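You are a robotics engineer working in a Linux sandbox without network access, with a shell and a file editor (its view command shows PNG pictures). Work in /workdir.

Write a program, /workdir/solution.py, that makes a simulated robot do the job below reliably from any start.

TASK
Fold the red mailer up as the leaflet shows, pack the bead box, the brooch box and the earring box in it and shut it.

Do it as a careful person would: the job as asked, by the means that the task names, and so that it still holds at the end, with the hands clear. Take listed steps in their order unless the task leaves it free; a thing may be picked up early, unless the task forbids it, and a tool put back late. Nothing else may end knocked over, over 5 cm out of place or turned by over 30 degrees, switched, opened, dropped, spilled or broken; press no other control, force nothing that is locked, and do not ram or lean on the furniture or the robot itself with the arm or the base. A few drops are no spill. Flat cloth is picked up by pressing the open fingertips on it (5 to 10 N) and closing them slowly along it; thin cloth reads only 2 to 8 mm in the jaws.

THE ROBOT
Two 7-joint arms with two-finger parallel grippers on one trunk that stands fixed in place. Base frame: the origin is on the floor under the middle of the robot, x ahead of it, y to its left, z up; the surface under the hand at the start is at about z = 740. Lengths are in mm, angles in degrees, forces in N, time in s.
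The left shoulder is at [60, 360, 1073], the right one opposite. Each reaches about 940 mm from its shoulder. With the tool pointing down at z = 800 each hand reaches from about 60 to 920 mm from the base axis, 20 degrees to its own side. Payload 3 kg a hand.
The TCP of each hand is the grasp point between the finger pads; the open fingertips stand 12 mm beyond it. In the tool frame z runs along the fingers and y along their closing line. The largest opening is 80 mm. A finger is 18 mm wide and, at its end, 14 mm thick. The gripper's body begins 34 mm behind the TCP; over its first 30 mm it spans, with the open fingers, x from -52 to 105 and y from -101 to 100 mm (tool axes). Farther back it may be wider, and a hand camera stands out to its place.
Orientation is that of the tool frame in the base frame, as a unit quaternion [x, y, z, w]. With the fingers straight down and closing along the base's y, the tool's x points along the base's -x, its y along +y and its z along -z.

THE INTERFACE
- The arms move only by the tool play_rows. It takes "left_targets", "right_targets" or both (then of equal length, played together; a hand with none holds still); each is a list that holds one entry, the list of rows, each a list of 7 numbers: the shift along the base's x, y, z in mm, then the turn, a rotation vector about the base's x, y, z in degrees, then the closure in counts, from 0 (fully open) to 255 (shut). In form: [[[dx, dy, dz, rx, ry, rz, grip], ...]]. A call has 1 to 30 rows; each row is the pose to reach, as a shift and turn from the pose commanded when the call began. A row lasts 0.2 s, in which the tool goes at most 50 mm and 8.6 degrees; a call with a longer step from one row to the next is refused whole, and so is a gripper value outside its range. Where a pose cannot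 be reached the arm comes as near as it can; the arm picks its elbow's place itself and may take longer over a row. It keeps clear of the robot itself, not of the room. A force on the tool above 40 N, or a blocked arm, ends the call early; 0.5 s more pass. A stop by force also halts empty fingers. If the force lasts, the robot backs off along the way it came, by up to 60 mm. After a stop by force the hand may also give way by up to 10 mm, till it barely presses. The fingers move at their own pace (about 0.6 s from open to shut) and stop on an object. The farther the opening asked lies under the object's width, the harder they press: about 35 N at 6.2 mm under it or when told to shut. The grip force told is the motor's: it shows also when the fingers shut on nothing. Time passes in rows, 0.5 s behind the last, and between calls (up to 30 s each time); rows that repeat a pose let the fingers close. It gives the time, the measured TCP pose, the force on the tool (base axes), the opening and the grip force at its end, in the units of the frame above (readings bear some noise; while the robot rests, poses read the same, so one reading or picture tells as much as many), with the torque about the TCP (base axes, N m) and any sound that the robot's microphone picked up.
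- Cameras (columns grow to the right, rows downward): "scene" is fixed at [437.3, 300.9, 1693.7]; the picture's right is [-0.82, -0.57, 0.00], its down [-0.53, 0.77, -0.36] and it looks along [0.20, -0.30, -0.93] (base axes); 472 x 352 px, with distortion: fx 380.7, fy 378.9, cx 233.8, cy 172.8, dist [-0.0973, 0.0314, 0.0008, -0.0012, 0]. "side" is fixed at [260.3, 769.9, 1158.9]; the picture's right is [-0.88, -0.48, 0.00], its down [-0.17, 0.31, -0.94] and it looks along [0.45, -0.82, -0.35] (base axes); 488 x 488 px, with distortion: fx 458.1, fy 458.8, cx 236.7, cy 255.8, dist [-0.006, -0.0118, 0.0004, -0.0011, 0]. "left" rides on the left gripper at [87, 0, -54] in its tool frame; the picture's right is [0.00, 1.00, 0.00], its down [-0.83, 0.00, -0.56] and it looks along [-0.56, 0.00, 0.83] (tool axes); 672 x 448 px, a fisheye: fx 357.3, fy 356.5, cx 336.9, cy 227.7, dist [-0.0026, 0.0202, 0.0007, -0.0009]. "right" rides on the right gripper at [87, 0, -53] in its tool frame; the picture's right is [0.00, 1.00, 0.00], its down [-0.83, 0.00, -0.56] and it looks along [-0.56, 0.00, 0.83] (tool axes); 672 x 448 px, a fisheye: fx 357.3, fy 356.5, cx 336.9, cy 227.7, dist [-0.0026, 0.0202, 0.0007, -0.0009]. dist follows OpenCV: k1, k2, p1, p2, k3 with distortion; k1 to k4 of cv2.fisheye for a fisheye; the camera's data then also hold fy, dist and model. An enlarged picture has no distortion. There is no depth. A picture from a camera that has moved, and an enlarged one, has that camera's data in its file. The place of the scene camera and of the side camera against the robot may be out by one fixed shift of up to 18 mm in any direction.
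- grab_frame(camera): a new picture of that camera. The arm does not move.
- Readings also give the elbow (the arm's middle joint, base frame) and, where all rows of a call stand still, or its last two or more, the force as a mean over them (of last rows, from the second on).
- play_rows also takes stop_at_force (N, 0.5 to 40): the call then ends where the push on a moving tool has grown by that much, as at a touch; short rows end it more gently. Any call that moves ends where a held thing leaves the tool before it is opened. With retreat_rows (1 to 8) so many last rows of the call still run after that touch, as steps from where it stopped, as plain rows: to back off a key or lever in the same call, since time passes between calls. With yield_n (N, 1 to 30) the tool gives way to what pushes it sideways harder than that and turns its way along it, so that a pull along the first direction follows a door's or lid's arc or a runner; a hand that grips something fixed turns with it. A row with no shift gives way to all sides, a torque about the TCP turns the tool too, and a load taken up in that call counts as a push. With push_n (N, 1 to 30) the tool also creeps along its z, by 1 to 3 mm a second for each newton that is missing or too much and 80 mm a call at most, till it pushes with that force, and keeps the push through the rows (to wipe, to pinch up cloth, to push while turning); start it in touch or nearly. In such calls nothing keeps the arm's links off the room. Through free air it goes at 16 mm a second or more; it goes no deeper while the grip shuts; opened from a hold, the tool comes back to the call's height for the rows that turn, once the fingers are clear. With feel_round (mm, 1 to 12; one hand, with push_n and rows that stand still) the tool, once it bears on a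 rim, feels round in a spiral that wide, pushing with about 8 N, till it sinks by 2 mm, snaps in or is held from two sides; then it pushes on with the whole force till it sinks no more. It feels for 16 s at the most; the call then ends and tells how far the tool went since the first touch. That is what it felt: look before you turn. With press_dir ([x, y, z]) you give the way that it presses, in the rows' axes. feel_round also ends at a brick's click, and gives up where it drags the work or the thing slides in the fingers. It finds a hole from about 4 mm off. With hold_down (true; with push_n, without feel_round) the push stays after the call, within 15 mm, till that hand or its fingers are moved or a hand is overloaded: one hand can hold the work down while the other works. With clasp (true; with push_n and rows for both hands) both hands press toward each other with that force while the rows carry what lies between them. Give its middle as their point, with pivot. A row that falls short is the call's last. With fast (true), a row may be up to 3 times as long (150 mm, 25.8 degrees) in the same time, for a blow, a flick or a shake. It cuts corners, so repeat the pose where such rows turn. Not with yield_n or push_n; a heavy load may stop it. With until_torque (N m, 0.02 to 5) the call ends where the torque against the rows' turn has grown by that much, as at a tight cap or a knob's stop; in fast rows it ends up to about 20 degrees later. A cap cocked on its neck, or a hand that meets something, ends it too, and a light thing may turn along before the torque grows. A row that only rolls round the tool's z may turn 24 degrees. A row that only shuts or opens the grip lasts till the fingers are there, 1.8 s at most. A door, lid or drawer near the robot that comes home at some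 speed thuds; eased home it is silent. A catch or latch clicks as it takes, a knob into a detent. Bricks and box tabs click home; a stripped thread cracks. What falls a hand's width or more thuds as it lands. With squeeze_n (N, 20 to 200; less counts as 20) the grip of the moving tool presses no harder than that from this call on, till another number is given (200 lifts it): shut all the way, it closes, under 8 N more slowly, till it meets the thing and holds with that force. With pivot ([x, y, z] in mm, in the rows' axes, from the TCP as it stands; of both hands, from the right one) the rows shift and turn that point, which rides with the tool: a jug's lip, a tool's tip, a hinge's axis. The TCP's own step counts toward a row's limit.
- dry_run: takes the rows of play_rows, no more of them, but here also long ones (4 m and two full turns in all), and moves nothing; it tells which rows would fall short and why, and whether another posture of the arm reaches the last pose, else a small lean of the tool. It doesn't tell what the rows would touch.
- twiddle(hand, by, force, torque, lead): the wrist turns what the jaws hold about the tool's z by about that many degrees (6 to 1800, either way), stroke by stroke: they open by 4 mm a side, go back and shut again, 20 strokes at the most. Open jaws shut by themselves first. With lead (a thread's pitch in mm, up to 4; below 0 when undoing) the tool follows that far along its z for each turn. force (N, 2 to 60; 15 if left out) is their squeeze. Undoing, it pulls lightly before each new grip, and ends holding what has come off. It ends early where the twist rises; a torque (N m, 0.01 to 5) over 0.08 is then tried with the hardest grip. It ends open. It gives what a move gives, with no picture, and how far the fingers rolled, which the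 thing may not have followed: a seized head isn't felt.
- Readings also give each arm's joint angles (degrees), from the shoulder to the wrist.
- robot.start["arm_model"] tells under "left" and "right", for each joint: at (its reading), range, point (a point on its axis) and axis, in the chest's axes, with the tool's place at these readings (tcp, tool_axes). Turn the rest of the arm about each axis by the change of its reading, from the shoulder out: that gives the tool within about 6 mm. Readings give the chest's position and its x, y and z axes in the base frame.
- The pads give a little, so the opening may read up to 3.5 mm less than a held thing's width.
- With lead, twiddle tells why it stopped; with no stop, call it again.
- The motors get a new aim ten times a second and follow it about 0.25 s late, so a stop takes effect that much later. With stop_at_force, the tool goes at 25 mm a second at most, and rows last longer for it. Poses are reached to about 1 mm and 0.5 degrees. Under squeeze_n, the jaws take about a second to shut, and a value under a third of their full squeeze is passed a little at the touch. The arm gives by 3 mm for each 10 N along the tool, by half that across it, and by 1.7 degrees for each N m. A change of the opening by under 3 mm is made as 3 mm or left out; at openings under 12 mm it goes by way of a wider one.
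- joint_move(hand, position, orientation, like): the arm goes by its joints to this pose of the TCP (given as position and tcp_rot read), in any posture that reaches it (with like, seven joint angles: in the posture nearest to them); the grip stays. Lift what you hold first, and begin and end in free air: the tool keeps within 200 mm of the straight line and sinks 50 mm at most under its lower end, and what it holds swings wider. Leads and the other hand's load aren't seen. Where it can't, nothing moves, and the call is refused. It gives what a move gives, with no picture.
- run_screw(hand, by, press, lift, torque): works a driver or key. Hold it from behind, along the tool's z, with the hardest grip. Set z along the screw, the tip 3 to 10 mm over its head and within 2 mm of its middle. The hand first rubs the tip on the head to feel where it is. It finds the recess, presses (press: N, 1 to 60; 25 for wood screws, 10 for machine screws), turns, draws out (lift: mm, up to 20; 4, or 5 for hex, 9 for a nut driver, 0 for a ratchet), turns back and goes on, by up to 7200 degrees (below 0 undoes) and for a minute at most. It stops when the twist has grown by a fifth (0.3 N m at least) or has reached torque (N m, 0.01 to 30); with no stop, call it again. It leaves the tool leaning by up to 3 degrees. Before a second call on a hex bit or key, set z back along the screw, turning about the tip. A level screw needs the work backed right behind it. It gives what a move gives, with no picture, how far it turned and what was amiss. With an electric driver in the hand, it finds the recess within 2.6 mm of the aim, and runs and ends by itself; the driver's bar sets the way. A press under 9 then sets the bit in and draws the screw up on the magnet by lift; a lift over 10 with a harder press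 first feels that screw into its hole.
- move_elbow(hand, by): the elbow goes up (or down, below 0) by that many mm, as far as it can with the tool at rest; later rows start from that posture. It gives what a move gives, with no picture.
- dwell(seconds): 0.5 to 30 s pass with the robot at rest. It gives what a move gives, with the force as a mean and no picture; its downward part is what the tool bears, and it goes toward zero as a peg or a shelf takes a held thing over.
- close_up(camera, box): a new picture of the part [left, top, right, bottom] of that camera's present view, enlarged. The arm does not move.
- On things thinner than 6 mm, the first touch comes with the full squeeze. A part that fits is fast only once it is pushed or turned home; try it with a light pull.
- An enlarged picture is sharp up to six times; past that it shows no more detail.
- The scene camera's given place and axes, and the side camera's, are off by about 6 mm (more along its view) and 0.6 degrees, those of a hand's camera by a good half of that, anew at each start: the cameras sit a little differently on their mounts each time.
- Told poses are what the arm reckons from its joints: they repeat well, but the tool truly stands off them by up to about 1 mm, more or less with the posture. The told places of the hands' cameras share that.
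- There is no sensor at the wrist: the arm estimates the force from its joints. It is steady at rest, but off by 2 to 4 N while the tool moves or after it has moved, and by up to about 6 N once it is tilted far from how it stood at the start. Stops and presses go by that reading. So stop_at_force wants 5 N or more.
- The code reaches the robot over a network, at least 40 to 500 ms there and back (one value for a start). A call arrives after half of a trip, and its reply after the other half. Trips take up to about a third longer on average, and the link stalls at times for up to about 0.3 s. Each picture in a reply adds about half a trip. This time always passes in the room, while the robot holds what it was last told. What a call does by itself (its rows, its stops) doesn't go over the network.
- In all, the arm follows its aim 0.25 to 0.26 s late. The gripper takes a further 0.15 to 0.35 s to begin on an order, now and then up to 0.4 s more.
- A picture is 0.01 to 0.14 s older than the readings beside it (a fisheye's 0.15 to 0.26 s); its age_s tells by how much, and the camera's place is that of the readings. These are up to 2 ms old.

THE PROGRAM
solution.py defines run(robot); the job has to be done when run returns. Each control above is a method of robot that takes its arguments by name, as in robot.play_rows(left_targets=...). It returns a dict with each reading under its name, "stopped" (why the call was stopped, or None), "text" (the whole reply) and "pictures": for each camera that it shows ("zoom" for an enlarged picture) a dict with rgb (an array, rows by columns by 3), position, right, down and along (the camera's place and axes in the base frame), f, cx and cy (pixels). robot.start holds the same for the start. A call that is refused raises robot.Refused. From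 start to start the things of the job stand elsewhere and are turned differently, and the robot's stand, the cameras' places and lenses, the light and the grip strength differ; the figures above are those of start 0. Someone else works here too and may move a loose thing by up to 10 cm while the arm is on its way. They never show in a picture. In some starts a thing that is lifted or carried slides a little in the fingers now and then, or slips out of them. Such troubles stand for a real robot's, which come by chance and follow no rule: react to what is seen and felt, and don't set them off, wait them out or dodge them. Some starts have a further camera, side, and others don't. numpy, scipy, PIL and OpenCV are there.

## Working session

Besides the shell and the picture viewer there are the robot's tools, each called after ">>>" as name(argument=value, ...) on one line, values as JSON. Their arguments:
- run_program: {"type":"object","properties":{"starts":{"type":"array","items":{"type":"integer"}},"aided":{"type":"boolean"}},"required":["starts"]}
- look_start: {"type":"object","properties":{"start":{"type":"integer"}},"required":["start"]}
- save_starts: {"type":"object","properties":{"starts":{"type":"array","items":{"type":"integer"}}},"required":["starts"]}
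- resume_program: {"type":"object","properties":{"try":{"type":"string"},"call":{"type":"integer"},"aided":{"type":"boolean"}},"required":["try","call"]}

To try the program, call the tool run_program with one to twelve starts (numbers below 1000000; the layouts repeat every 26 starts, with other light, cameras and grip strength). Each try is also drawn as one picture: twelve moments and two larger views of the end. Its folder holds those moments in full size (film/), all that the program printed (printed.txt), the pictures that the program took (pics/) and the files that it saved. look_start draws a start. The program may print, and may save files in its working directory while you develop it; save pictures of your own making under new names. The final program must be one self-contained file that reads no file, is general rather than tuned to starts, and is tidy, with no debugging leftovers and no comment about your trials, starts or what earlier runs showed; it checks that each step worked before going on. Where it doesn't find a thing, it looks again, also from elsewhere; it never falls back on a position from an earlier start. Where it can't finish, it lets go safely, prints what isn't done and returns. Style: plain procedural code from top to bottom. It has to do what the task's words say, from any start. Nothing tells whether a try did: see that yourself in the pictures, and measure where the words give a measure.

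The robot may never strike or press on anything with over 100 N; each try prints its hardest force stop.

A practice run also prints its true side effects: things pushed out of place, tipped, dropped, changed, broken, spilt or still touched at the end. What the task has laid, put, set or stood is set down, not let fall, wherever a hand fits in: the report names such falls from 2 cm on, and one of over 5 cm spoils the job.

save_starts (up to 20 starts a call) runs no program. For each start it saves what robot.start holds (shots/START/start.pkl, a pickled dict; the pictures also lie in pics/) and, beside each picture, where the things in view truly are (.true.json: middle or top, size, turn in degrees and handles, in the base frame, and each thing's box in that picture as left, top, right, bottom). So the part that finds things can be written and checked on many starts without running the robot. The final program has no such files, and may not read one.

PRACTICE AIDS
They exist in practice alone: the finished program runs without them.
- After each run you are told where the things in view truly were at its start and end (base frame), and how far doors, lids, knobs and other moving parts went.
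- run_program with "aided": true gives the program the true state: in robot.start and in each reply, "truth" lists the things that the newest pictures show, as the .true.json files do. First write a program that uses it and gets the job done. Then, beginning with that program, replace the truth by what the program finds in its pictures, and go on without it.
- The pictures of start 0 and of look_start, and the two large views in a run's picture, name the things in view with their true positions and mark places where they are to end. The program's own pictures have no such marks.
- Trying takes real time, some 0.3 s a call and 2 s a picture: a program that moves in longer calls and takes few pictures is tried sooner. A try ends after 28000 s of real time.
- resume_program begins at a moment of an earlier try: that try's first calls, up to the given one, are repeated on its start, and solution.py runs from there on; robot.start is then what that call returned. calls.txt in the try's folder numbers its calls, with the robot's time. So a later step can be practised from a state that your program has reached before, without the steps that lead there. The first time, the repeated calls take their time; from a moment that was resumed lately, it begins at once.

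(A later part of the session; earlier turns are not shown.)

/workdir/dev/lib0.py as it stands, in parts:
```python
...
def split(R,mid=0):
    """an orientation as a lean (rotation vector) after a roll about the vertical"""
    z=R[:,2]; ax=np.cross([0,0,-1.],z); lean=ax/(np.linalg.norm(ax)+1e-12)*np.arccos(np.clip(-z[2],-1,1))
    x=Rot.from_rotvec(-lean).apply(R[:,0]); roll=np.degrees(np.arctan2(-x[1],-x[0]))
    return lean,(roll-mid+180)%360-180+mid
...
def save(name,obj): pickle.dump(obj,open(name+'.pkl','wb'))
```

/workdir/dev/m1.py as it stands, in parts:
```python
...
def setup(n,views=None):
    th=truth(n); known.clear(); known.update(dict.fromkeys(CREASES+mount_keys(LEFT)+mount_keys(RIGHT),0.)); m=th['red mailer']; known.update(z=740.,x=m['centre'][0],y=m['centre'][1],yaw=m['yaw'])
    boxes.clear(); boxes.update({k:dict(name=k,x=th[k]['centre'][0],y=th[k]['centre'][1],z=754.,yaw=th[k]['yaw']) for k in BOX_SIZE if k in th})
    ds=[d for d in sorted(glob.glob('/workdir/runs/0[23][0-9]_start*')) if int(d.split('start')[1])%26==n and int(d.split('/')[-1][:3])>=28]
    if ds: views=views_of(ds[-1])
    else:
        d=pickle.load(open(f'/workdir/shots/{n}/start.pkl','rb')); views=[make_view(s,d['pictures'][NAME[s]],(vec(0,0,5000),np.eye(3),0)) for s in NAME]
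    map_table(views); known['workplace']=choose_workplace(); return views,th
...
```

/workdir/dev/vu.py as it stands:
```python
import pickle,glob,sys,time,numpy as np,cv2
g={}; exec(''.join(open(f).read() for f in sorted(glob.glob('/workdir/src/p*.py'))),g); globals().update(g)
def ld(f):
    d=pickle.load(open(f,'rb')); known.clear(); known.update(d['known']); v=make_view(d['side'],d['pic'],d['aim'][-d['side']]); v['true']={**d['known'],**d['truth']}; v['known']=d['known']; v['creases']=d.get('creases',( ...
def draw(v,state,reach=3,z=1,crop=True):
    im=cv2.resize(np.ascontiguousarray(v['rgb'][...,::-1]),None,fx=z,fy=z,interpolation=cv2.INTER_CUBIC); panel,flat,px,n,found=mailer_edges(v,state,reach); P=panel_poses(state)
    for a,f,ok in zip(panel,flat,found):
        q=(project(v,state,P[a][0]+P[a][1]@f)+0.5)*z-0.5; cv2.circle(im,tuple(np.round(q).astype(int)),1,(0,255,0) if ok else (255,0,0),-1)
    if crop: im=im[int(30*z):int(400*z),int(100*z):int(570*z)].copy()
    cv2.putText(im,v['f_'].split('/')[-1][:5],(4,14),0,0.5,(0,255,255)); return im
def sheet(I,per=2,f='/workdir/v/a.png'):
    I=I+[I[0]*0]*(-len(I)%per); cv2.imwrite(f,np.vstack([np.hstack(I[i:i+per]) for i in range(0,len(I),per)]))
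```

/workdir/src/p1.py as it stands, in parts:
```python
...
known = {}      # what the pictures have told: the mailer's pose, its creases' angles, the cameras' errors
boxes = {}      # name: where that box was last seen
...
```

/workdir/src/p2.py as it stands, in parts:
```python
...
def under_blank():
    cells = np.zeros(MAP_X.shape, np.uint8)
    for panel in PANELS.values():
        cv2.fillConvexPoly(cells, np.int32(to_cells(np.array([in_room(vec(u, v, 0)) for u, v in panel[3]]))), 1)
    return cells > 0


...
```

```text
truly, parts that move: red mailer front wall turns from 90 (shut) to 0 (open) degrees: 0 at the start, 0 to 0 on the way, 0 at the end; red mailer left front ear turns from 90 (shut) to 0 (open) degrees: -0 at the start, -0 to -0 on the way, -0 at the end; red mailer left outer wall turns from 90 (shut) to 0 (open) degrees: -0 at the start, -0 to -0 on the way, -0 at the end; red mailer right front ear turns from 90 (shut) to 0 (open) degrees: -0 at the start, -0 to -0 on the way, -0 at the end; red mailer left wall top turns from 90 (shut) to 0 (open) degrees: -0 at the start, -0 to -0 on the way, -0 at the end; red mailer back wall turns from 90 (shut) to 0 (open) degrees: -0 at the start, -0 to -0 on the way, -0 at the end; red mailer right outer wall turns from 90 (shut) to 0 (open) degrees: -0 at the start, -0 to -0 on the way, -0 at the end; red mailer left back ear turns from 90 (shut) to 0 (open) degrees: 0 at the start, 0 to 0 on the way, 0 at the end

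start 1208: the program ran to its end; ended at 153 s after 42 calls; force stops 0; side effects: none; picture: runs/035_start1208/film.png
truly, at the start (base frame, mm): red mailer middle [620.0, -257.0, 741.0], turned -82.0 degrees; bead box middle [625.0, 37.0, 754.0], turned -167.0 degrees; red mailer inside top [624.0, -256.0, 743.0], turned -82.0 degrees; brooch box middle [614.0, 115.0, 754.0], turned -172.0 degrees; earring box middle [602.0, 192.0, 754.0], turned -176.0 degrees; narrow plywood board middle [614.0, 115.0, 743.0], turned -172.0 degrees; red mailer front wall middle [538.0, -268.0, 741.0], turned to 0.0 degrees (shut 90.0, open 0.0); yellow clay slug middle [608.0, 445.0, 752.0], turned -90.0 degrees; green clay slug middle [552.0, 445.0, 752.0], turned -90.0 degrees; red mailer right front ear middle [553.0, -374.0, 741.0], turned to -0.0 degrees (shut 90.0, open 0.0); red mailer right outer wall middle [636.0, -376.0, 741.0], turned to -0.0 degrees (shut 90.0, open 0.0); red mailer left front ear middle [524.0, -161.0, 741.0], turned to -0.0 degrees (shut 90.0, open 0.0); red mailer back wall middle [702.0, -245.0, 741.0], turned to -0.0 degrees (shut 90.0, open 0.0); red mailer left outer wall middle [603.0, -138.0, 741.0], turned to -0.0 degrees (shut 90.0, open 0.0); red mailer right wall top middle [641.0, -410.0, 741.0], turned to -0.0 degrees (shut 90.0, open 0.0); red clay slug middle [608.0, 500.0, 752.0], turned -90.0 degrees
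truly, at the end (base frame, mm): red mailer middle [620.0, -257.0, 741.0], turned -82.0 degrees; bead box middle [625.0, 37.0, 754.0], turned -167.0 degrees; red mailer inside top [624.0, -256.0, 743.0], turned -82.0 degrees; brooch box middle [614.0, 115.0, 754.0], turned -172.0 degrees; earring box middle [602.0, 192.0, 754.0], turned -176.0 degrees; narrow plywood board middle [614.0, 115.0, 743.0], turned -172.0 degrees; red mailer left inner wall middle [594.0, -70.0, 741.0], turned to -0.0 degrees (shut 90.0, open 0.0); red mailer left wall top middle [599.0, -103.0, 741.0], turned to -0.0 degrees (shut 90.0, open 0.0); red mailer left outer wall middle [603.0, -138.0, 741.0], turned to -0.0 degrees (shut 90.0, open 0.0); red mailer left front ear middle [524.0, -161.0, 741.0], turned to -0.0 degrees (shut 90.0, open 0.0); red mailer right front ear middle [553.0, -374.0, 741.0], turned to -0.0 degrees (shut 90.0, open 0.0); red mailer left back ear middle [686.0, -139.0, 741.0], turned to 0.0 degrees (shut 90.0, open 0.0); red mailer front wall middle [538.0, -268.0, 741.0], turned to 0.0 degrees (shut 90.0, open 0.0); red mailer right outer wall middle [636.0, -376.0, 741.0], turned to -0.0 degrees (shut 90.0, open 0.0); red mailer right wall top middle [641.0, -410.0, 741.0], turned to -0.0 degrees (shut 90.0, open 0.0); red mailer right inner wall middle [645.0, -444.0, 741.0], turned to -0.0 degrees (shut 90.0, open 0.0)
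truly, parts that move: red mailer front wall turns from 90 (shut) to 0 (open) degrees: 0 at the start, 0 to 0 on the way, 0 at the end; red mailer right front ear turns from 90 (shut) to 0 (open) degrees: -0 at the start, -0 to -0 on the way, -0 at the end; red mailer right outer wall turns from 90 (shut) to 0 (open) degrees: -0 at the start, -0 to -0 on the way, -0 at the end; red mailer left front ear turns from 90 (shut) to 0 (open) degrees: -0 at the start, -0 to -0 on the way, -0 at the end; red mailer back wall turns from 90 (shut) to 0 (open) degrees: -0 at the start, -0 to -0 on the way, -0 at the end; red mailer left outer wall turns from 90 (shut) to 0 (open) degrees: -0 at the start, -0 to -0 on the way, -0 at the end; red mailer right wall top turns from 90 (shut) to 0 (open) degrees: -0 at the start, -0 to -0 on the way, -0 at the end; red mailer left wall top turns from 90 (shut) to 0 (open) degrees: -0 at the start, -0 to -0 on the way, -0 at the end

start 1234: the program ran to its end; ended at 163 s after 48 calls; force stops 0; side effects: none; picture: runs/035_start1234/film.png
truly, at the start (base frame, mm): red mailer middle [620.0, -257.0, 741.0], turned -82.0 degrees; bead box middle [625.0, 37.0, 754.0], turned -167.0 degrees; red mailer inside top [624.0, -256.0, 743.0], turned -82.0 degrees; brooch box middle [614.0, 115.0, 754.0], turned -172.0 degrees; earring box middle [602.0, 192.0, 754.0], turned -176.0 degrees; red mailer front wall middle [538.0, -268.0, 741.0], turned to 0.0 degrees (shut 90.0, open 0.0); red mailer right front ear middle [553.0, -374.0, 741.0], turned to -0.0 degrees (shut 90.0, open 0.0); red mailer right outer wall middle [636.0, -376.0, 741.0], turned to -0.0 degrees (shut 90.0, open 0.0); red mailer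 left front ear middle [524.0, -161.0, 741.0], turned to -0.0 degrees (shut 90.0, open 0.0); narrow plywood board middle [614.0, 115.0, 743.0], turned -172.0 degrees; red mailer back wall middle [702.0, -245.0, 741.0], turned to -0.0 degrees (shut 90.0, open 0.0); red mailer right wall top middle [641.0, -410.0, 741.0], turned to -0.0 degrees (shut 90.0, open 0.0); red mailer left outer wall middle [603.0, -138.0, 741.0], turned to -0.0 degrees (shut 90.0, open 0.0); red mailer right back ear middle [715.0, -352.0, 741.0], turned to 0.0 degrees (shut 90.0, open 0.0); mailer leaflet middle [888.0, 92.0, 873.0], turned -104.0 degrees; red mailer right inner wall middle [645.0, -444.0, 741.0], turned to -0.0 degrees (shut 90.0, open 0.0)
truly, at the end (base frame, mm): red mailer middle [620.0, -257.0, 741.0], turned -82.0 degrees; bead box middle [625.0, 37.0, 754.0], turned -167.0 degrees; red mailer inside top [624.0, -256.0, 743.0], turned -82.0 degrees; brooch box middle [614.0, 115.0, 754.0], turned -172.0 degrees; earring box middle [602.0, 192.0, 754.0], turned -176.0 degrees; narrow plywood board middle [614.0, 115.0, 743.0], turned -172.0 degrees; red mailer left inner wall middle [594.0, -70.0, 741.0], turned to -0.0 degrees (shut 90.0, open 0.0); red mailer left wall top middle [599.0, -103.0, 741.0], turned to -0.0 degrees (shut 90.0, open 0.0); red mailer left outer wall middle [603.0, -138.0, 741.0], turned to -0.0 degrees (shut 90.0, open 0.0); red mailer left front ear middle [524.0, -161.0, 741.0], turned to -0.0 degrees (shut 90.0, open 0.0); red mailer right front ear middle [553.0, -374.0, 741.0], turned to -0.0 degrees (shut 90.0, open 0.0); red mailer left back ear middle [686.0, -139.0, 741.0], turned to 0.0 degrees (shut 90.0, open 0.0); red mailer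 front wall middle [538.0, -268.0, 741.0], turned to 0.0 degrees (shut 90.0, open 0.0); red mailer right outer wall middle [636.0, -376.0, 741.0], turned to -0.0 degrees (shut 90.0, open 0.0); red mailer right wall top middle [641.0, -410.0, 741.0], turned to -0.0 degrees (shut 90.0, open 0.0); red mailer right inner wall middle [645.0, -444.0, 741.0], turned to -0.0 degrees (shut 90.0, open 0.0)
truly, parts that move: red mailer front wall turns from 90 (shut) to 0 (open) degrees: 0 at the start, 0 to 0 on the way, 0 at the end; red mailer right front ear turns from 90 (shut) to 0 (open) degrees: -0 at the start, -0 to -0 on the way, -0 at the end; red mailer right outer wall turns from 90 (shut) to 0 (open) degrees: -0 at the start, -0 to -0 on the way, -0 at the end; red mailer left front ear turns from 90 (shut) to 0 (open) degrees: -0 at the start, -0 to -0 on the way, -0 at the end; red mailer back wall turns from 90 (shut) to 0 (open) degrees: -0 at the start, -0 to -0 on the way, -0 at the end; red mailer right wall top turns from 90 (shut) to 0 (open) degrees: -0 at the start, -0 to -0 on the way, -0 at the end; red mailer left outer wall turns from 90 (shut) to 0 (open) degrees: -0 at the start, -0 to -0 on the way, -0 at the end; red mailer right back ear turns from 90 (shut) to 0 (open) degrees: 0 at the start, 0 to 0 on the way, 0 at the end

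start 1260: the program ran to its end; ended at 152 s after 42 calls; force stops 0; side effects: none; picture: runs/035_start1260/film.png
truly, at the start (base frame, mm): red mailer middle [620.0, -257.0, 741.0], turned -82.0 degrees; bead box middle [625.0, 37.0, 754.0], turned -167.0 degrees; red mailer inside top [624.0, -256.0, 743.0], turned -82.0 degrees; brooch box middle [614.0, 115.0, 754.0], turned -172.0 degrees; earring box middle [602.0, 192.0, 754.0], turned -176.0 degrees; red mailer right front ear middle [553.0, -374.0, 741.0], turned to -0.0 degrees (shut 90.0, open 0.0); red mailer front wall middle [538.0, -268.0, 741.0], turned to 0.0 degrees (shut 90.0, open 0.0); red mailer right outer wall middle [636.0, -376.0, 741.0], turned to -0.0 degrees (shut 90.0, open 0.0); red mailer right wall top middle [641.0, -410.0, 741.0], turned to -0.0 degrees (shut 90.0, open 0.0); narrow plywood board middle [614.0, 115.0, 743.0], turned -172.0 degrees; red mailer right inner wall middle [645.0, -444.0, 741.0], turned to -0.0 degrees (shut 90.0, open 0.0); red mailer right back ear middle [715.0, -352.0, 741.0], turned to 0.0 degrees (shut 90.0, open 0.0); red mailer left front ear middle [524.0, -161.0, 741.0], turned to -0.0 degrees (shut 90.0, open 0.0); red mailer back wall middle [702.0, -245.0, 741.0], turned to -0.0 degrees (shut 90.0, open 0.0); red mailer left outer wall middle [603.0, -138.0, 741.0], turned to -0.0 degrees (shut 90.0, open 0.0); red mailer left inner wall middle [594.0, -70.0, 741.0], turned to -0.0 degrees (shut 90.0, open 0.0)
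truly, at the end (base frame, mm): red mailer middle [620.0, -257.0, 741.0], turned -82.0 degrees; bead box middle [625.0, 37.0, 754.0], turned -167.0 degrees; red mailer inside top [624.0, -256.0, 743.0], turned -82.0 degrees; brooch box middle [614.0, 115.0, 754.0], turned -172.0 degrees; earring box middle [602.0, 192.0, 754.0], turned -176.0 degrees; narrow plywood board middle [614.0, 115.0, 743.0], turned -172.0 degrees; red mailer front wall middle [538.0, -268.0, 741.0], turned to 0.0 degrees (shut 90.0, open 0.0); red mailer left front ear middle [524.0, -161.0, 741.0], turned to -0.0 degrees (shut 90.0, open 0.0); red mailer left inner wall middle [594.0, -70.0, 741.0], turned to -0.0 degrees (shut 90.0, open 0.0); mailer leaflet middle [888.0, 92.0, 873.0], turned -104.0 degrees; green clay slug middle [552.0, 445.0, 752.0], turned -90.0 degrees; yellow clay slug middle [608.0, 445.0, 752.0], turned -90.0 degrees; red mailer right front ear middle [553.0, -374.0, 741.0], turned to -0.0 degrees (shut 90.0, open 0.0); red mailer left outer wall middle [603.0, -138.0, 741.0], turned to -0.0 degrees (shut 90.0, open 0.0); red mailer left wall top middle [599.0, -103.0, 741.0], turned to -0.0 degrees (shut 90.0, open 0.0); red mailer right outer wall middle [636.0, -376.0, 741.0], turned to -0.0 degrees (shut 90.0, open 0.0)
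truly, parts that move: red mailer right front ear turns from 90 (shut) to 0 (open) degrees: -0 at the start, -0 to -0 on the way, -0 at the end; red mailer front wall turns from 90 (shut) to 0 (open) degrees: 0 at the start, 0 to 0 on the way, 0 at the end; red mailer right outer wall turns from 90 (shut) to 0 (open) degrees: -0 at the start, -0 to -0 on the way, -0 at the end; red mailer right wall top turns from 90 (shut) to 0 (open) degrees: -0 at the start, -0 to -0 on the way, -0 at the end; red mailer right inner wall turns from 90 (shut) to 0 (open) degrees: -0 at the start, -0 to -0 on the way, -0 at the end; red mailer right back ear turns from 90 (shut) to 0 (open) degrees: 0 at the start, 0 to 0 on the way, 0 at the end; red mailer left front ear turns from 90 (shut) to 0 (open) degrees: -0 at the start, -0 to -0 on the way, -0 at the end; red mailer back wall turns from 90 (shut) to 0 (open) degrees: -0 at the start, -0 to -0 on the way, -0 at the end

start 1286: the program ran to its end; ended at 168 s after 48 calls; force stops 0; side effects: none; picture: runs/035_start1286/film.png
truly, at the start (base frame, mm): red mailer middle [620.0, -257.0, 741.0], turned -82.0 degrees; bead box middle [625.0, 37.0, 754.0], turned -167.0 degrees; red mailer inside top [624.0, -256.0, 743.0], turned -82.0 degrees; brooch box middle [614.0, 115.0, 754.0], turned -172.0 degrees; earring box middle [602.0, 192.0, 754.0], turned -176.0 degrees; narrow plywood board middle [614.0, 115.0, 743.0], turned -172.0 degrees; red mailer front wall middle [538.0, -268.0, 741.0], turned to 0.0 degrees (shut 90.0, open 0.0); red mailer left front ear middle [524.0, -161.0, 741.0], turned to -0.0 degrees (shut 90.0, open 0.0); red mailer right front ear middle [553.0, -374.0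, 741.0], turned to -0.0 degrees (shut 90.0, open 0.0); red mailer left outer wall middle [603.0, -138.0, 741.0], turned to -0.0 degrees (shut 90.0, open 0.0); red mailer right outer wall middle [636.0, -376.0, 741.0], turned to -0.0 degrees (shut 90.0, open 0.0); red mailer back wall middle [702.0, -245.0, 741.0], turned to -0.0 degrees (shut 90.0, open 0.0); red mailer left wall top middle [599.0, -103.0, 741.0], turned to -0.0 degrees (shut 90.0, open 0.0); green clay slug middle [552.0, 445.0, 752.0], turned -90.0 degrees; red mailer left back ear middle [686.0, -139.0, 741.0], turned to 0.0 degrees (shut 90.0, open 0.0); red mailer right wall top middle [641.0, -410.0, 741.0], turned to -0.0 degrees (shut 90.0, open 0.0)
truly, at the end (base frame, mm): red mailer middle [620.0, -257.0, 741.0], turned -82.0 degrees; bead box middle [625.0, 37.0, 754.0], turned -167.0 degrees; red mailer inside top [624.0, -256.0, 743.0], turned -82.0 degrees; brooch box middle [634.0, 93.0, 754.0], turned -168.0 degrees; earring box middle [602.0, 192.0, 754.0], turned -176.0 degrees; narrow plywood board middle [614.0, 115.0, 743.0], turned -172.0 degrees; red mailer front wall middle [538.0, -268.0, 741.0], turned to 0.0 degrees (shut 90.0, open 0.0); red mailer left front ear middle [524.0, -161.0, 741.0], turned to -0.0 degrees (shut 90.0, open 0.0); red mailer left inner wall middle [594.0, -70.0, 741.0], turned to -0.0 degrees (shut 90.0, open 0.0); mailer leaflet middle [888.0, 92.0, 873.0], turned -104.0 degrees; green clay slug middle [552.0, 445.0, 752.0], turned -90.0 degrees; yellow clay slug middle [608.0, 445.0, 752.0], turned -90.0 degrees; red mailer right front ear middle [553.0, -374.0, 741.0], turned to -0.0 degrees (shut 90.0, open 0.0); red mailer left outer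 wall middle [603.0, -138.0, 741.0], turned to -0.0 degrees (shut 90.0, open 0.0); red mailer left wall top middle [599.0, -103.0, 741.0], turned to -0.0 degrees (shut 90.0, open 0.0); red mailer right outer wall middle [636.0, -376.0, 741.0], turned to -0.0 degrees (shut 90.0, open 0.0)
truly, parts that move: red mailer front wall turns from 90 (shut) to 0 (open) degrees: 0 at the start, 0 to 0 on the way, 0 at the end; red mailer left front ear turns from 90 (shut) to 0 (open) degrees: -0 at the start, -0 to -0 on the way, -0 at the end; red mailer right front ear turns from 90 (shut) to 0 (open) degrees: -0 at the start, -0 to -0 on the way, -0 at the end; red mailer left outer wall turns from 90 (shut) to 0 (open) degrees: -0 at the start, -0 to -0 on the way, -0 at the end; red mailer right outer wall turns from 90 (shut) to 0 (open) degrees: -0 at the start, -0 to -0 on the way, -0 at the end; red mailer back wall turns from 90 (shut) to 0 (open) degrees: -0 at the start, -0 to -0 on the way, -0 at the end; red mailer left wall top turns from 90 (shut) to 0 (open) degrees: -0 at the start, -0 to -0 on the way, -0 at the end; red mailer left back ear turns from 90 (shut) to 0 (open) degrees: 0 at the start, 0 to 0 on the way, 0 at the end

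start 1312: the program ran to its end; ended at 154 s after 43 calls; force stops 0; side effects: none; picture: runs/035_start1312/film.png
truly, at the start (base frame, mm): red mailer middle [619.0, -257.0, 741.0], turned -82.0 degrees; bead box middle [625.0, 37.0, 754.0], turned -167.0 degrees; red mailer inside top [623.0, -256.0, 743.0], turned -82.0 degrees; brooch box middle [614.0, 114.0, 754.0], turned -172.0 degrees; earring box middle [602.0, 191.0, 754.0], turned -176.0 degrees; red mailer left front ear middle [524.0, -161.0, 741.0], turned to -0.0 degrees (shut 90.0, open 0.0); red mailer front wall middle [538.0, -268.0, 741.0], turned to 0.0 degrees (shut 90.0, open 0.0); red mailer left outer wall middle [603.0, -138.0, 741.0], turned to -0.0 degrees (shut 90.0, open 0.0); red mailer left wall top middle [598.0, -104.0, 741.0], turned to -0.0 degrees (shut 90.0, open 0.0); red mailer right front ear middle [553.0, -375.0, 741.0], turned to -0.0 degrees (shut 90.0, open 0.0); narrow plywood board middle [614.0, 114.0, 743.0], turned -172.0 degrees; red mailer left inner wall middle [594.0, -70.0, 741.0], turned to -0.0 degrees (shut 90.0, open 0.0); red mailer right outer wall middle [636.0, -376.0, 741.0], turned to -0.0 degrees (shut 90.0, open 0.0); red mailer left back ear middle [686.0, -139.0, 741.0], turned to 0.0 degrees (shut 90.0, open 0.0); red mailer back wall middle [702.0, -246.0, 741.0], turned to -0.0 degrees (shut 90.0, open 0.0); red mailer right wall top middle [640.0, -410.0, 741.0], turned to -0.0 degrees (shut 90.0, open 0.0)
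truly, at the end (base frame, mm): red mailer middle [619.0, -257.0, 741.0], turned -82.0 degrees; bead box middle [625.0, 37.0, 754.0], turned -167.0 degrees; red mailer inside top [623.0, -256.0, 743.0], turned -82.0 degrees; brooch box middle [614.0, 114.0, 754.0], turned -172.0 degrees; earring box middle [602.0, 191.0, 754.0], turned -176.0 degrees; narrow plywood board middle [614.0, 114.0, 743.0], turned -172.0 degrees; red mailer left inner wall middle [594.0, -70.0, 741.0], turned to -0.0 degrees (shut 90.0, open 0.0); mailer leaflet middle [888.0, 92.0, 873.0], turned -104.0 degrees; red mailer left wall top middle [598.0, -104.0, 741.0], turned to -0.0 degrees (shut 90.0, open 0.0); red mailer right front ear middle [553.0, -375.0, 741.0], turned to -0.0 degrees (shut 90.0, open 0.0); red mailer front wall middle [538.0, -268.0, 741.0], turned to 0.0 degrees (shut 90.0, open 0.0); red mailer left outer wall middle [603.0, -138.0, 741.0], turned to -0.0 degrees (shut 90.0, open 0.0); red mailer right outer wall middle [636.0, -376.0, 741.0], turned to -0.0 degrees (shut 90.0, open 0.0); red mailer left back ear middle [686.0, -139.0, 741.0], turned to 0.0 degrees (shut 90.0, open 0.0); red mailer right wall top middle [640.0, -410.0, 741.0], turned to -0.0 degrees (shut 90.0, open 0.0); red mailer left front ear middle [524.0, -161.0, 741.0], turned to -0.0 degrees (shut 90.0, open 0.0)
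truly, parts that move: red mailer left front ear turns from 90 (shut) to 0 (open) degrees: -0 at the start, -0 to -0 on the way, -0 at the end; red mailer front wall turns from 90 (shut) to 0 (open) degrees: 0 at the start, 0 to 0 on the way, 0 at the end; red mailer left outer wall turns from 90 (shut) to 0 (open) degrees: -0 at the start, -0 to -0 on the way, -0 at the end; red mailer left wall top turns from 90 (shut) to 0 (open) degrees: -0 at the start, -0 to -0 on the way, -0 at the end; red mailer right front ear turns from 90 (shut) to 0 (open) degrees: -0 at the start, -0 to -0 on the way, -0 at the end; red mailer left inner wall turns from 90 (shut) to 0 (open) degrees: -0 at the start, -0 to -0 on the way, -0 at the end; red mailer right outer wall turns from 90 (shut) to 0 (open) degrees: -0 at the start, -0 to -0 on the way, -0 at the end; red mailer left back ear turns from 90 (shut) to 0 (open) degrees: 0 at the start, 0 to 0 on the way, 0 at the end

start 1338: the program ran to its end; ended at 161 s after 49 calls; force stops 0; side effects: none; picture: runs/035_start1338/film.png
truly, at the start (base frame, mm): red mailer middle [619.0, -257.0, 741.0], turned -82.0 degrees; bead box middle [625.0, 37.0, 754.0], turned -167.0 degrees; red mailer inside top [623.0, -256.0, 743.0], turned -82.0 degrees; brooch box middle [614.0, 114.0, 754.0], turned -172.0 degrees; earring box middle [602.0, 191.0, 754.0], turned -176.0 degrees; narrow plywood board middle [614.0, 114.0, 743.0], turned -172.0 degrees; red mailer right front ear middle [553.0, -375.0, 741.0], turned to -0.0 degrees (shut 90.0, open 0.0); red mailer front wall middle [538.0, -268.0, 741.0], turned to 0.0 degrees (shut 90.0, open 0.0); yellow clay slug middle [608.0, 445.0,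 752.0], turned -90.0 degrees; green clay slug middle [552.0, 445.0, 752.0], turned -90.0 degrees; red mailer right outer wall middle [636.0, -376.0, 741.0], turned to -0.0 degrees (shut 90.0, open 0.0); mailer leaflet middle [888.0, 92.0, 873.0], turned -104.0 degrees; red mailer right wall top middle [640.0, -410.0, 741.0], turned to -0.0 degrees (shut 90.0, open 0.0); hand wheel middle [705.0, 475.0, 746.0], turned -90.0 degrees; red mailer left front ear middle [524.0, -161.0, 741.0], turned to -0.0 degrees (shut 90.0, open 0.0); red mailer right inner wall middle [645.0, -444.0, 741.0], turned to -0.0 degrees (shut 90.0, open 0.0)
truly, at the end (base frame, mm): red mailer middle [619.0, -257.0, 741.0], turned -82.0 degrees; bead box middle [625.0, 37.0, 754.0], turned -167.0 degrees; red mailer inside top [623.0, -256.0, 743.0], turned -82.0 degrees; brooch box middle [614.0, 114.0, 754.0], turned -172.0 degrees; earring box middle [602.0, 191.0, 754.0], turned -176.0 degrees; narrow plywood board middle [614.0, 114.0, 743.0], turned -172.0 degrees; red mailer left inner wall middle [594.0, -70.0, 741.0], turned to -0.0 degrees (shut 90.0, open 0.0); mailer leaflet middle [888.0, 92.0, 873.0], turned -104.0 degrees; red mailer left wall top middle [598.0, -104.0, 741.0], turned to -0.0 degrees (shut 90.0, open 0.0); red mailer right front ear middle [553.0, -375.0, 741.0], turned to -0.0 degrees (shut 90.0, open 0.0); red mailer front wall middle [538.0, -268.0, 741.0], turned to 0.0 degrees (shut 90.0, open 0.0); red mailer left outer wall middle [603.0, -138.0, 741.0], turned to -0.0 degrees (shut 90.0, open 0.0); red mailer left back ear middle [686.0, -139.0, 741.0], turned to 0.0 degrees (shut 90.0, open 0.0); red mailer right outer wall middle [636.0, -376.0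, 741.0], turned to -0.0 degrees (shut 90.0, open 0.0); red mailer right wall top middle [640.0, -410.0, 741.0], turned to -0.0 degrees (shut 90.0, open 0.0); red mailer left front ear middle [524.0, -161.0, 741.0], turned to -0.0 degrees (shut 90.0, open 0.0)
truly, parts that move: red mailer right front ear turns from 90 (shut) to 0 (open) degrees: -0 at the start, -0 to -0 on the way, -0 at the end; red mailer front wall turns from 90 (shut) to 0 (open) degrees: 0 at the start, 0 to 0 on the way, 0 at the end; red mailer right outer wall turns from 90 (shut) to 0 (open) degrees: -0 at the start, -0 to -0 on the way, -0 at the end; red mailer right wall top turns from 90 (shut) to 0 (open) degrees: -0 at the start, -0 to -0 on the way, -0 at the end; red mailer left front ear turns from 90 (shut) to 0 (open) degrees: -0 at the start, -0 to -0 on the way, -0 at the end; red mailer right inner wall turns from 90 (shut) to 0 (open) degrees: -0 at the start, -0 to -0 on the way, -0 at the end; red mailer left outer wall turns from 90 (shut) to 0 (open) degrees: -0 at the start, -0 to -0 on the way, -0 at the end; red mailer left wall top turns from 90 (shut) to 0 (open) degrees: -0 at the start, -0 to -0 on the way, -0 at the end
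```

```bash
cd /workdir/runs; for d in 035_*; do head -2 $d/log.txt | tr '\n' ' '; tail -1 $d/log.txt; grep "build_side_wall right\|REACH\|EXC" $d/log.txt | cut -c1-170; done; echo; grep "right\|elbow" 035_start1052/log.txt | cut -c1-110;  echo; grep -B1 "elbow" 035_start1078/log.txt | cut -c1-200
```

```text
/workdir/runs/035_start1052 0 4939.0409779548645 535 -260 0 5045.884493589401
build_side_wall right 143 [192, -365, 1372] q[20, 10, -36, 138, 42, 49, -47] 
/workdir/runs/035_start1078 1 4966.759882926941 535 -260 1 5074.156493425369
build_side_wall right 143 [195, -358, 1370] q[24, 12, -41, 138, 44, 49, -48] 
/workdir/runs/035_start1104 2 4967.411784410477 565 -185 0 5081.857367515564
build_side_wall right 151 [190, -354, 1373] q[17, 9, -23, 139, 45, 42, -37] 
/workdir/runs/035_start1130 3 4941.528607606888 565 -185 1 5061.252493619919
build_side_wall right 156 [190, -355, 1373] q[16, 9, -22, 139, 45, 42, -38] 
/workdir/runs/035_start1156 4 4991.147671461105 565 -240 0 5093.002326965332
build_side_wall right 139 [200, -360, 1368] q[18, 12, -31, 136, 44, 47, -43] 
/workdir/runs/035_start1182 5 4940.625839710236 565 -240 1 5053.888493537903
build_side_wall right 147 [199, -361, 1368] q[17, 12, -31, 136, 45, 47, -43] 
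/workdir/runs/035_start1208 6 4968.198583602905 535 -220 0 5077.06449341774
build_side_wall right 142 [183, -359, 1375] q[22, 8, -33, 140, 43, 46, -44] 
/workdir/runs/035_start1234 7 4938.643859863281 535 -220 1 5053.808493614197
build_side_wall right 150 [184, -357, 1375] q[24, 9, -35, 140, 44, 46, -44] 
/workdir/runs/035_start1260 8 4990.119702577591 560 -85 0 5095.052493572235
build_side_wall right 142 [173, -341, 1379] q[13, 6, -5, 144, 50, 33, -28] 
/workdir/runs/035_start1286 9 4989.994286298752 560 -85 1 5103.889644145966
build_side_wall right 155 [174, -339, 1378] q[16, 6, -8, 144, 50, 33, -28] 
/workdir/runs/035_start1312 10 4968.266217470169 620 -175 0 5077.688493490219
build_side_wall right 143 [225, -353, 1355] q[10, 16, -15, 129, 43, 44, -34] 
/workdir/runs/035_start1338 11 4988.764433860779 620 -175 1 5102.674782037735
build_side_wall right 149 [225, -356, 1355] q[8, 16, -13, 129, 43, 44, -34] 

view_mailer right 11 [-37, -404, 1382] q[10, -32, -18, 160, 4, 41, -54] 
press_down right 16 [335, -344, 1249] q[8, 43, -15, 102, 61, 57, 44] 
lift_off right 22 [334, -400, 1246] q[-2, 44, -21, 95, 55, 69, 40] 
view_mailer right 34 [-67, -404, 1371] q[7, -38, -20, 162, 9, 41, -60] 
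view_mailer right 40 [-63, -405, 1372] q[8, -37, -20, 161, 9, 42, -62] 
overfold_back right 48 [214, -328, 1359] q[21, 14, -17, 108, 16, 58, -2] 
view_mailer right 51 [-89, -434, 1354] q[12, -42, -30, 163, 6, 41, -64] 
overfold_front right 55 [112, -360, 1395] q[29, -6, -18, 163, 31, 17, -15] 
view_mailer right 59 [-88, -474, 1341] q[21, -45, -41, 161, -4, 42, -59] 
fold_ears right 68 [330, -354, 1257] q[13, 44, -42, 120, 76, 99, 16] 
view_mailer right 74 [-89, -460, 1346] q[18, -44, -36, 162, -3, 42, -57] 
park right 77 [101, -394, 1395] q[10, -7, -30, 139, -4, 46, -14] 
press_down right 82 [289, -374, 1306] q[5, 31, -25, 128, 62, 58, 24] 
lift_off right 107 [222, -378, 1356] q[8, 16, -30, 131, 50, 61, 34] 
view_mailer right 112 [-92, -452, 1347] q[16, -44, -35, 163, 1, 41, -61] 
park right 115 [102, -392, 1395] q[7, -6, -26, 139, -4, 47, -15] 
raise_flap right 124 [297, -442, 1282] q[-10, 37, -30, 117, 57, 89, 16] 
raise_flap right 127 [289, -410, 1301] q[-3, 32, -28, 125, 62, 84, 18] 
raise_flap right 130 [274, -432, 1309] q[-8, 30, -29, 121, 59, 97, 20] 
view_mailer right 136 [-78, -393, 1367] q[2, -39, -20, 162, 18, 42, -73] 
build_side_wall right 143 [192, -365, 1372] q[20, 10, -36, 138, 42, 49, -47] 
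park right 144 [99, -399, 1395] q[16, -7, -35, 139, -5, 47, -14] 
view_mailer right 153 [-96, -489, 1329] q[23, -48, -43, 162, -10, 42, -53] 

park left 27 [182, 278, 1365] q[29, 12, 9, 116, -3, 52, 38] 
   elbow 28 [182, 278, 1365] q[29, 12, 9, 116, -3, 52, 38] ['left hand out of reach, approached as far as the arm can: row 1']
--
park right 75 [101, -396, 1395] q[12, -7, -32, 139, -5, 46, -14] 
   elbow 76 [101, -396, 1395] q[12, -7, -32, 139, -5, 47, -14] ['right hand out of reach, approached as far as the arm can: row 1']
--
park left 104 [196, 295, 1363] q[10, 14, 29, 116, -9, 52, 42] 
   elbow 105 [196, 295, 1363] q[10, 14, 29, 116, -9, 52, 42] ['left hand out of reach, approached as far as the arm can: row 1']
--
park right 114 [101, -394, 1395] q[10, -7, -29, 139, -4, 46, -14] 
   elbow 115 [101, -394, 1395] q[10, -7, -29, 139, -4, 46, -15] ['right hand out of reach, approached as far as the arm can: row 1']
--
park right 145 [98, -402, 1395] q[20, -8, -40, 140, -7, 46, -13] 
   elbow 146 [98, -402, 1395] q[20, -8, -40, 140, -7, 46, -13] ['right hand out of reach, approached as far as the arm can: row 1']
--
park left 151 [198, 299, 1362] q[7, 14, 32, 116, -10, 52, 42] 
   elbow 152 [198, 299, 1362] q[7, 14, 32, 116, -10, 52, 42] ['left hand out of reach, approached as far as the arm can: row 1']
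```

```bash
cd /workdir/dev; grep -H "press right load 1[0-9] \|route\|carried" ../runs/*_start{27,53,79,31,51}/log.txt | cut -c1-200; cat > q2.py <<'E'
import glob
from PIL import Image
def z(run,lo,hi,kinds=('zoom','right')): return [p for p in sorted(glob.glob(f'../runs/{run}/pics/*.png')) if lo<=int(p.split('/')[-1][:3])<=hi and any(k in p for k in kinds)]
r79=glob.glob('../runs/*_start79')[-1].split('/')[-1]
P=z('034_start57',3,5)+z('034_start57',20,100)[:7]; P=P[:8]+z(r79,3,5)[:1]+z(r79,24,100)[:7]; print([p[8:] for p in P])
W=Image.new('RGB',(1600,1200))
for i,p in enumerate(P): m=Image.open(p).convert('RGB'); m.thumbnail((400,300)); W.paste(m,(i%4*400,i//4*300))
W.save('../v/q1.png')
E
python q2.py
```

```text
../runs/031_start53/log.txt:  press right load 11 unl -2 n2 [-97.4, 255.1, 5.1] F[1, 1, 6] w0.0 g31
../runs/031_start53/log.txt:  route [[462.0, -44.0, -115.0], [555.0, -160.0, -92.0]] spot [ 850.  -297.   740.2]
../runs/031_start53/log.txt:  carried [-34.6, -64.0, 40.1] F[-1, 1, 2] w2.7 g43 [125.8, 300.6, 5.0] F[0, 0, 8] w0.0 g31
../runs/031_start53/log.txt:  route [[557.0, -158.0, -92.0], [555.0, -160.0, -92.0]] spot None
../runs/031_start53/log.txt:  carried [-35.1, -65.2, 38.9] F[-2, -1, 0] w2.7 g43 [405.1, -140.8, 298.4] F[-1, 1, -1] w77.0 g0
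../runs/031_start53/log.txt:  route [[556.0, -160.0, -92.0], [555.0, -160.0, -92.0]] spot None
../runs/031_start53/log.txt:  carried [-34.1, -64.9, 38.7] F[-2, 0, 4] w2.7 g43 [405.0, -140.9, 297.4] F[1, -1, 1] w77.0 g0
../runs/031_start53/log.txt:  route [[558.0, -159.0, -93.0], [555.0, -160.0, -92.0]] spot None
../runs/031_start53/log.txt:  carried [-34.9, -64.9, 39.9] F[-3, 0, 2] w2.7 g43 [404.9, -140.9, 297.4] F[1, 1, 0] w77.0 g0
../runs/032_start79/log.txt:  press right load 11 unl -2 n3 [-50.2, 241.9, 8.4] F[1, -1, 8] w0.0 g22
../runs/032_start79/log.txt:  route [[463.0, -44.0, -115.0], [555.0, -160.0, -92.0]] spot [ 808.  -318.   740.5]
../runs/032_start79/log.txt:  carried [-34.1, -64.3, 40.5] F[0, 0, 5] w2.7 g29 [148.6, 257.6, 5.0] F[-2, 1, 2] w0.0 g22
../runs/031_start31/log.txt:  press right load 11 unl 0 n3 [37.2, 301.3, 5.0] F[2, -2, 8] w0.0 g22
../runs/031_start31/log.txt:  route [[500.0, -140.0, -113.0], [565.0, -185.0, -95.0]] spot [ 838.  -399.   740.6]
../runs/031_start31/log.txt:  carried [-34.3, -64.3, 39.5] F[1, 2, 1] w2.9 g30 [188.1, 291.7, 4.8] F[-3, -2, 10] w0.0 g23
../runs/031_start51/log.txt:  press right load 11 unl -2 n1 [23.4, 300.2, 5.7] F[-1, 1, 6] w0.0 g17
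../runs/031_start51/log.txt:  route [[516.0, -209.0, -115.0], [565.0, -240.0, -95.0]] spot [ 826.  -444.   740.3]
../runs/031_start51/log.txt:  carried [-34.4, -65.3, 39.7] F[0, 0, 2] w3.4 g22 [180.0, 278.5, 5.7] F[-4, 2, 4] w0.0 g17
['034_start57/pics/005_right.png', '034_start57/pics/021_right.png', '034_start57/pics/024_right.png', '034_start57/pics/026_right.png', '034_start57/pics/028_zoom.png', '034_start57/pics/038_zoom.png', '034_start57/pics/054_zoom.png', '034_start57/pics/070_zoom.png', '032_start79/pics/004_right.png', '032_start79/pics/024_right.png', '032_start79/pics/026_right.png', '032_start79/pics/028_zoom.png', '032_start79/pics/038_zoom.png', '032_start79/pics/054_zoom.png', '032_start79/pics/071_zoom.png', '032_start79/pics/076_right.png']
```

View /workdir/v/q1.png

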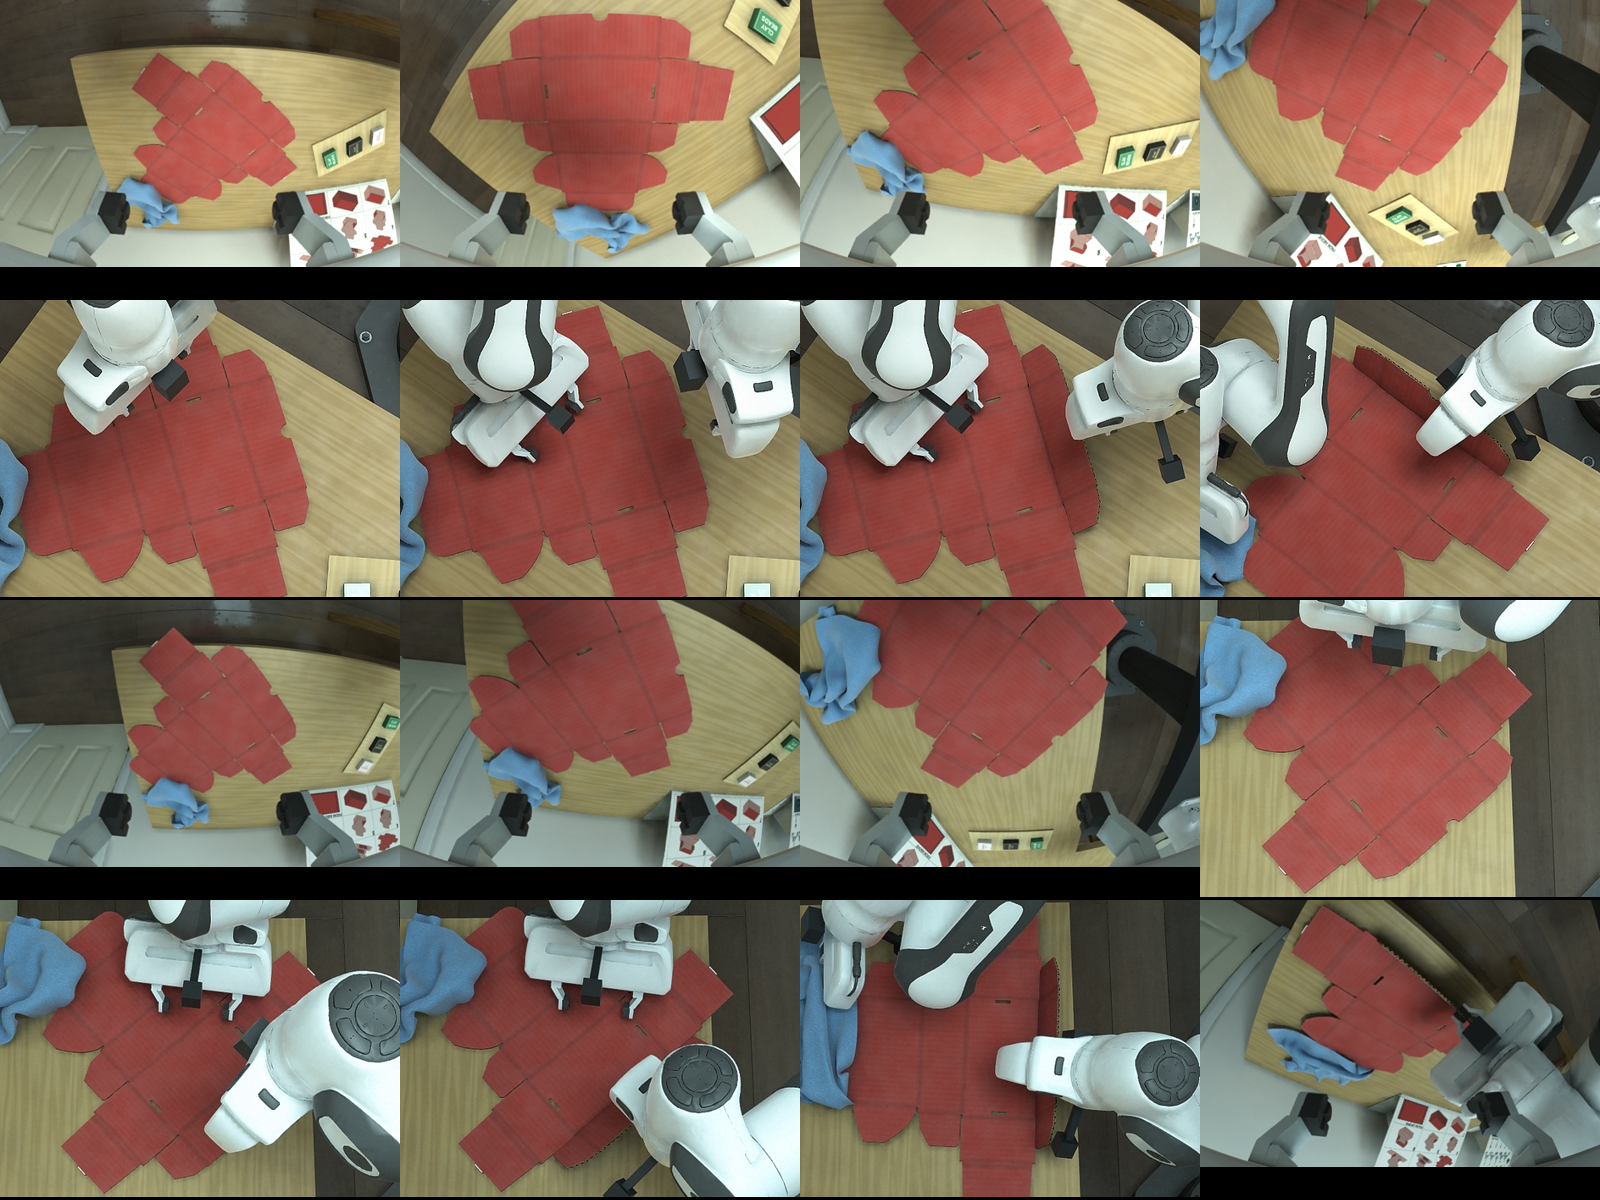

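```bash
cd /workdir/dev; for s in 31 51 53; do grep -h "raise_back\|TROUBLE" ../runs/031_start$s/log.txt | head -2| cut -c1-100; done; cat > q2.py <<'E'
import glob
from PIL import Image
def z(run,lo,hi,kinds=('right',)): return [p for p in sorted(glob.glob(f'../runs/{run}/pics/*.png')) if lo<=int(p.split('/')[-1][:3])<=hi and any(k in p for k in kinds)]
P=[]
for r in('031_start31','031_start51','031_start53','034_start77'):
    F=sorted(glob.glob(f'../runs/{r}/film/*')); P+=[F[0],F[-1]]+z(r,60,100)[:2]
print([p[8:] for p in P])
W=Image.new('RGB',(1600,1200))
for i,p in enumerate(P): m=Image.open(p).convert('RGB'); m.thumbnail((400,300)); W.paste(m,(i%4*400,i//4*300))
W.save('../v/q1.png')
E
python q2.py; cat > q3.py <<'E'
from m1 import *
for n in range(26):
    views,th=setup(n); g=known['to cloth'][under_blank()].min(); print(n,len(views),[round(known[k]) for k in('x','y','yaw')],'work',known['workplace'],'cloth gap',round(float(g)),[(round(b['x']),round(b['y'])) for b in boxes.values()],flush=True)
E
timeout 200 python q3.py
```

```text
  raise_back c73 t153 M-0.2,0.0,0.1 F=69 B=38
  raise_back c70 t148 M-2.6,-0.7,0.5 F=69 B=36
  raise_back c71 t155 M-2.6,-0.0,0.2 F=69 B=31
  TROUBLE the back wall did not come up
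['031_start31/film/00_0s.png', '031_start31/film/11_171s.png', '031_start31/pics/075_right.png', '031_start51/film/00_0s.png', '031_start51/film/11_165s.png', '031_start51/pics/072_right.png', '031_start51/pics/097_right.png', '031_start53/film/00_0s.png', '031_start53/film/11_518s.png', '031_start53/pics/074_right.png', '031_start53/pics/099_right.png', '034_start77/film/00_0s.png', '034_start77/film/11_854s.png', '034_start77/pics/076_right.png']
0 2 [597, -166, -78] work [ 600. -185.  -95.] cloth gap 113 [(576, 173), (693, 276), (634, 225)]
1 7 [610, -168, -139] work [ 560. -155.  -92.] cloth gap -47 [(592, 294), (746, 267), (669, 280)]
2 2 [618, -208, -133] work [ 615. -200.  -92.] cloth gap 4 [(713, 137), (563, 96), (638, 116)]
3 7 [574, -182, -70] work [ 565. -185.  -95.] cloth gap 99 [(588, 165), (702, 272), (645, 218)]
4 2 [599, -128, -107] work [ 620. -190.  -92.] cloth gap 71 [(586, 202), (742, 199), (664, 200)]
5 7 [635, -174, -131] work [ 565. -185.  -95.] cloth gap -11 [(707, 108), (634, 246), (671, 177)]
6 2 [558, -170, -83] work [ 565. -185.  -95.] cloth gap 101 [(684, 224), (530, 199), (607, 211)]
7 7 [633, -189, -87] work [ 565. -190.  -95.] cloth gap 49 [(543, 298), (592, 150), (567, 224)]
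8 7 [631, -169, -119] work [ 565. -185.  -95.] cloth gap 10 [(544, 204), (691, 152), (617, 178)]
9 7 [593, -130, -87] work [ 565. -185.  -92.] cloth gap 65 [(564, 173), (596, 326), (580, 250)]
10 7 [616, -138, -35] work [ 560. -160.  -92.] cloth gap 6 [(698, 197), (544, 171), (621, 184)]
11 2 [614, -186, -75] work [ 565. -185.  -95.] cloth gap 87 [(735, 225), (606, 137), (671, 181)]<string>:522: RuntimeWarning: overflow encountered in multiply
Traceback (most recent call last):
  File "/workdir/dev/q3.py", line 3, in <module>
    views,th=setup(n); g=known['to cloth'][under_blank()].min(); print(n,len(views),[round(known[k]) for k in('x','y','yaw')],'work',known['workplace'],'cloth gap',round(float(g)),[(round(b['x']),round(b['y'])) for b in boxes.values()],flush=True)
                                                                                                                                                                    ~~~~~^^^^^^^^^^
OverflowError: cannot convert float infinity to integer
```

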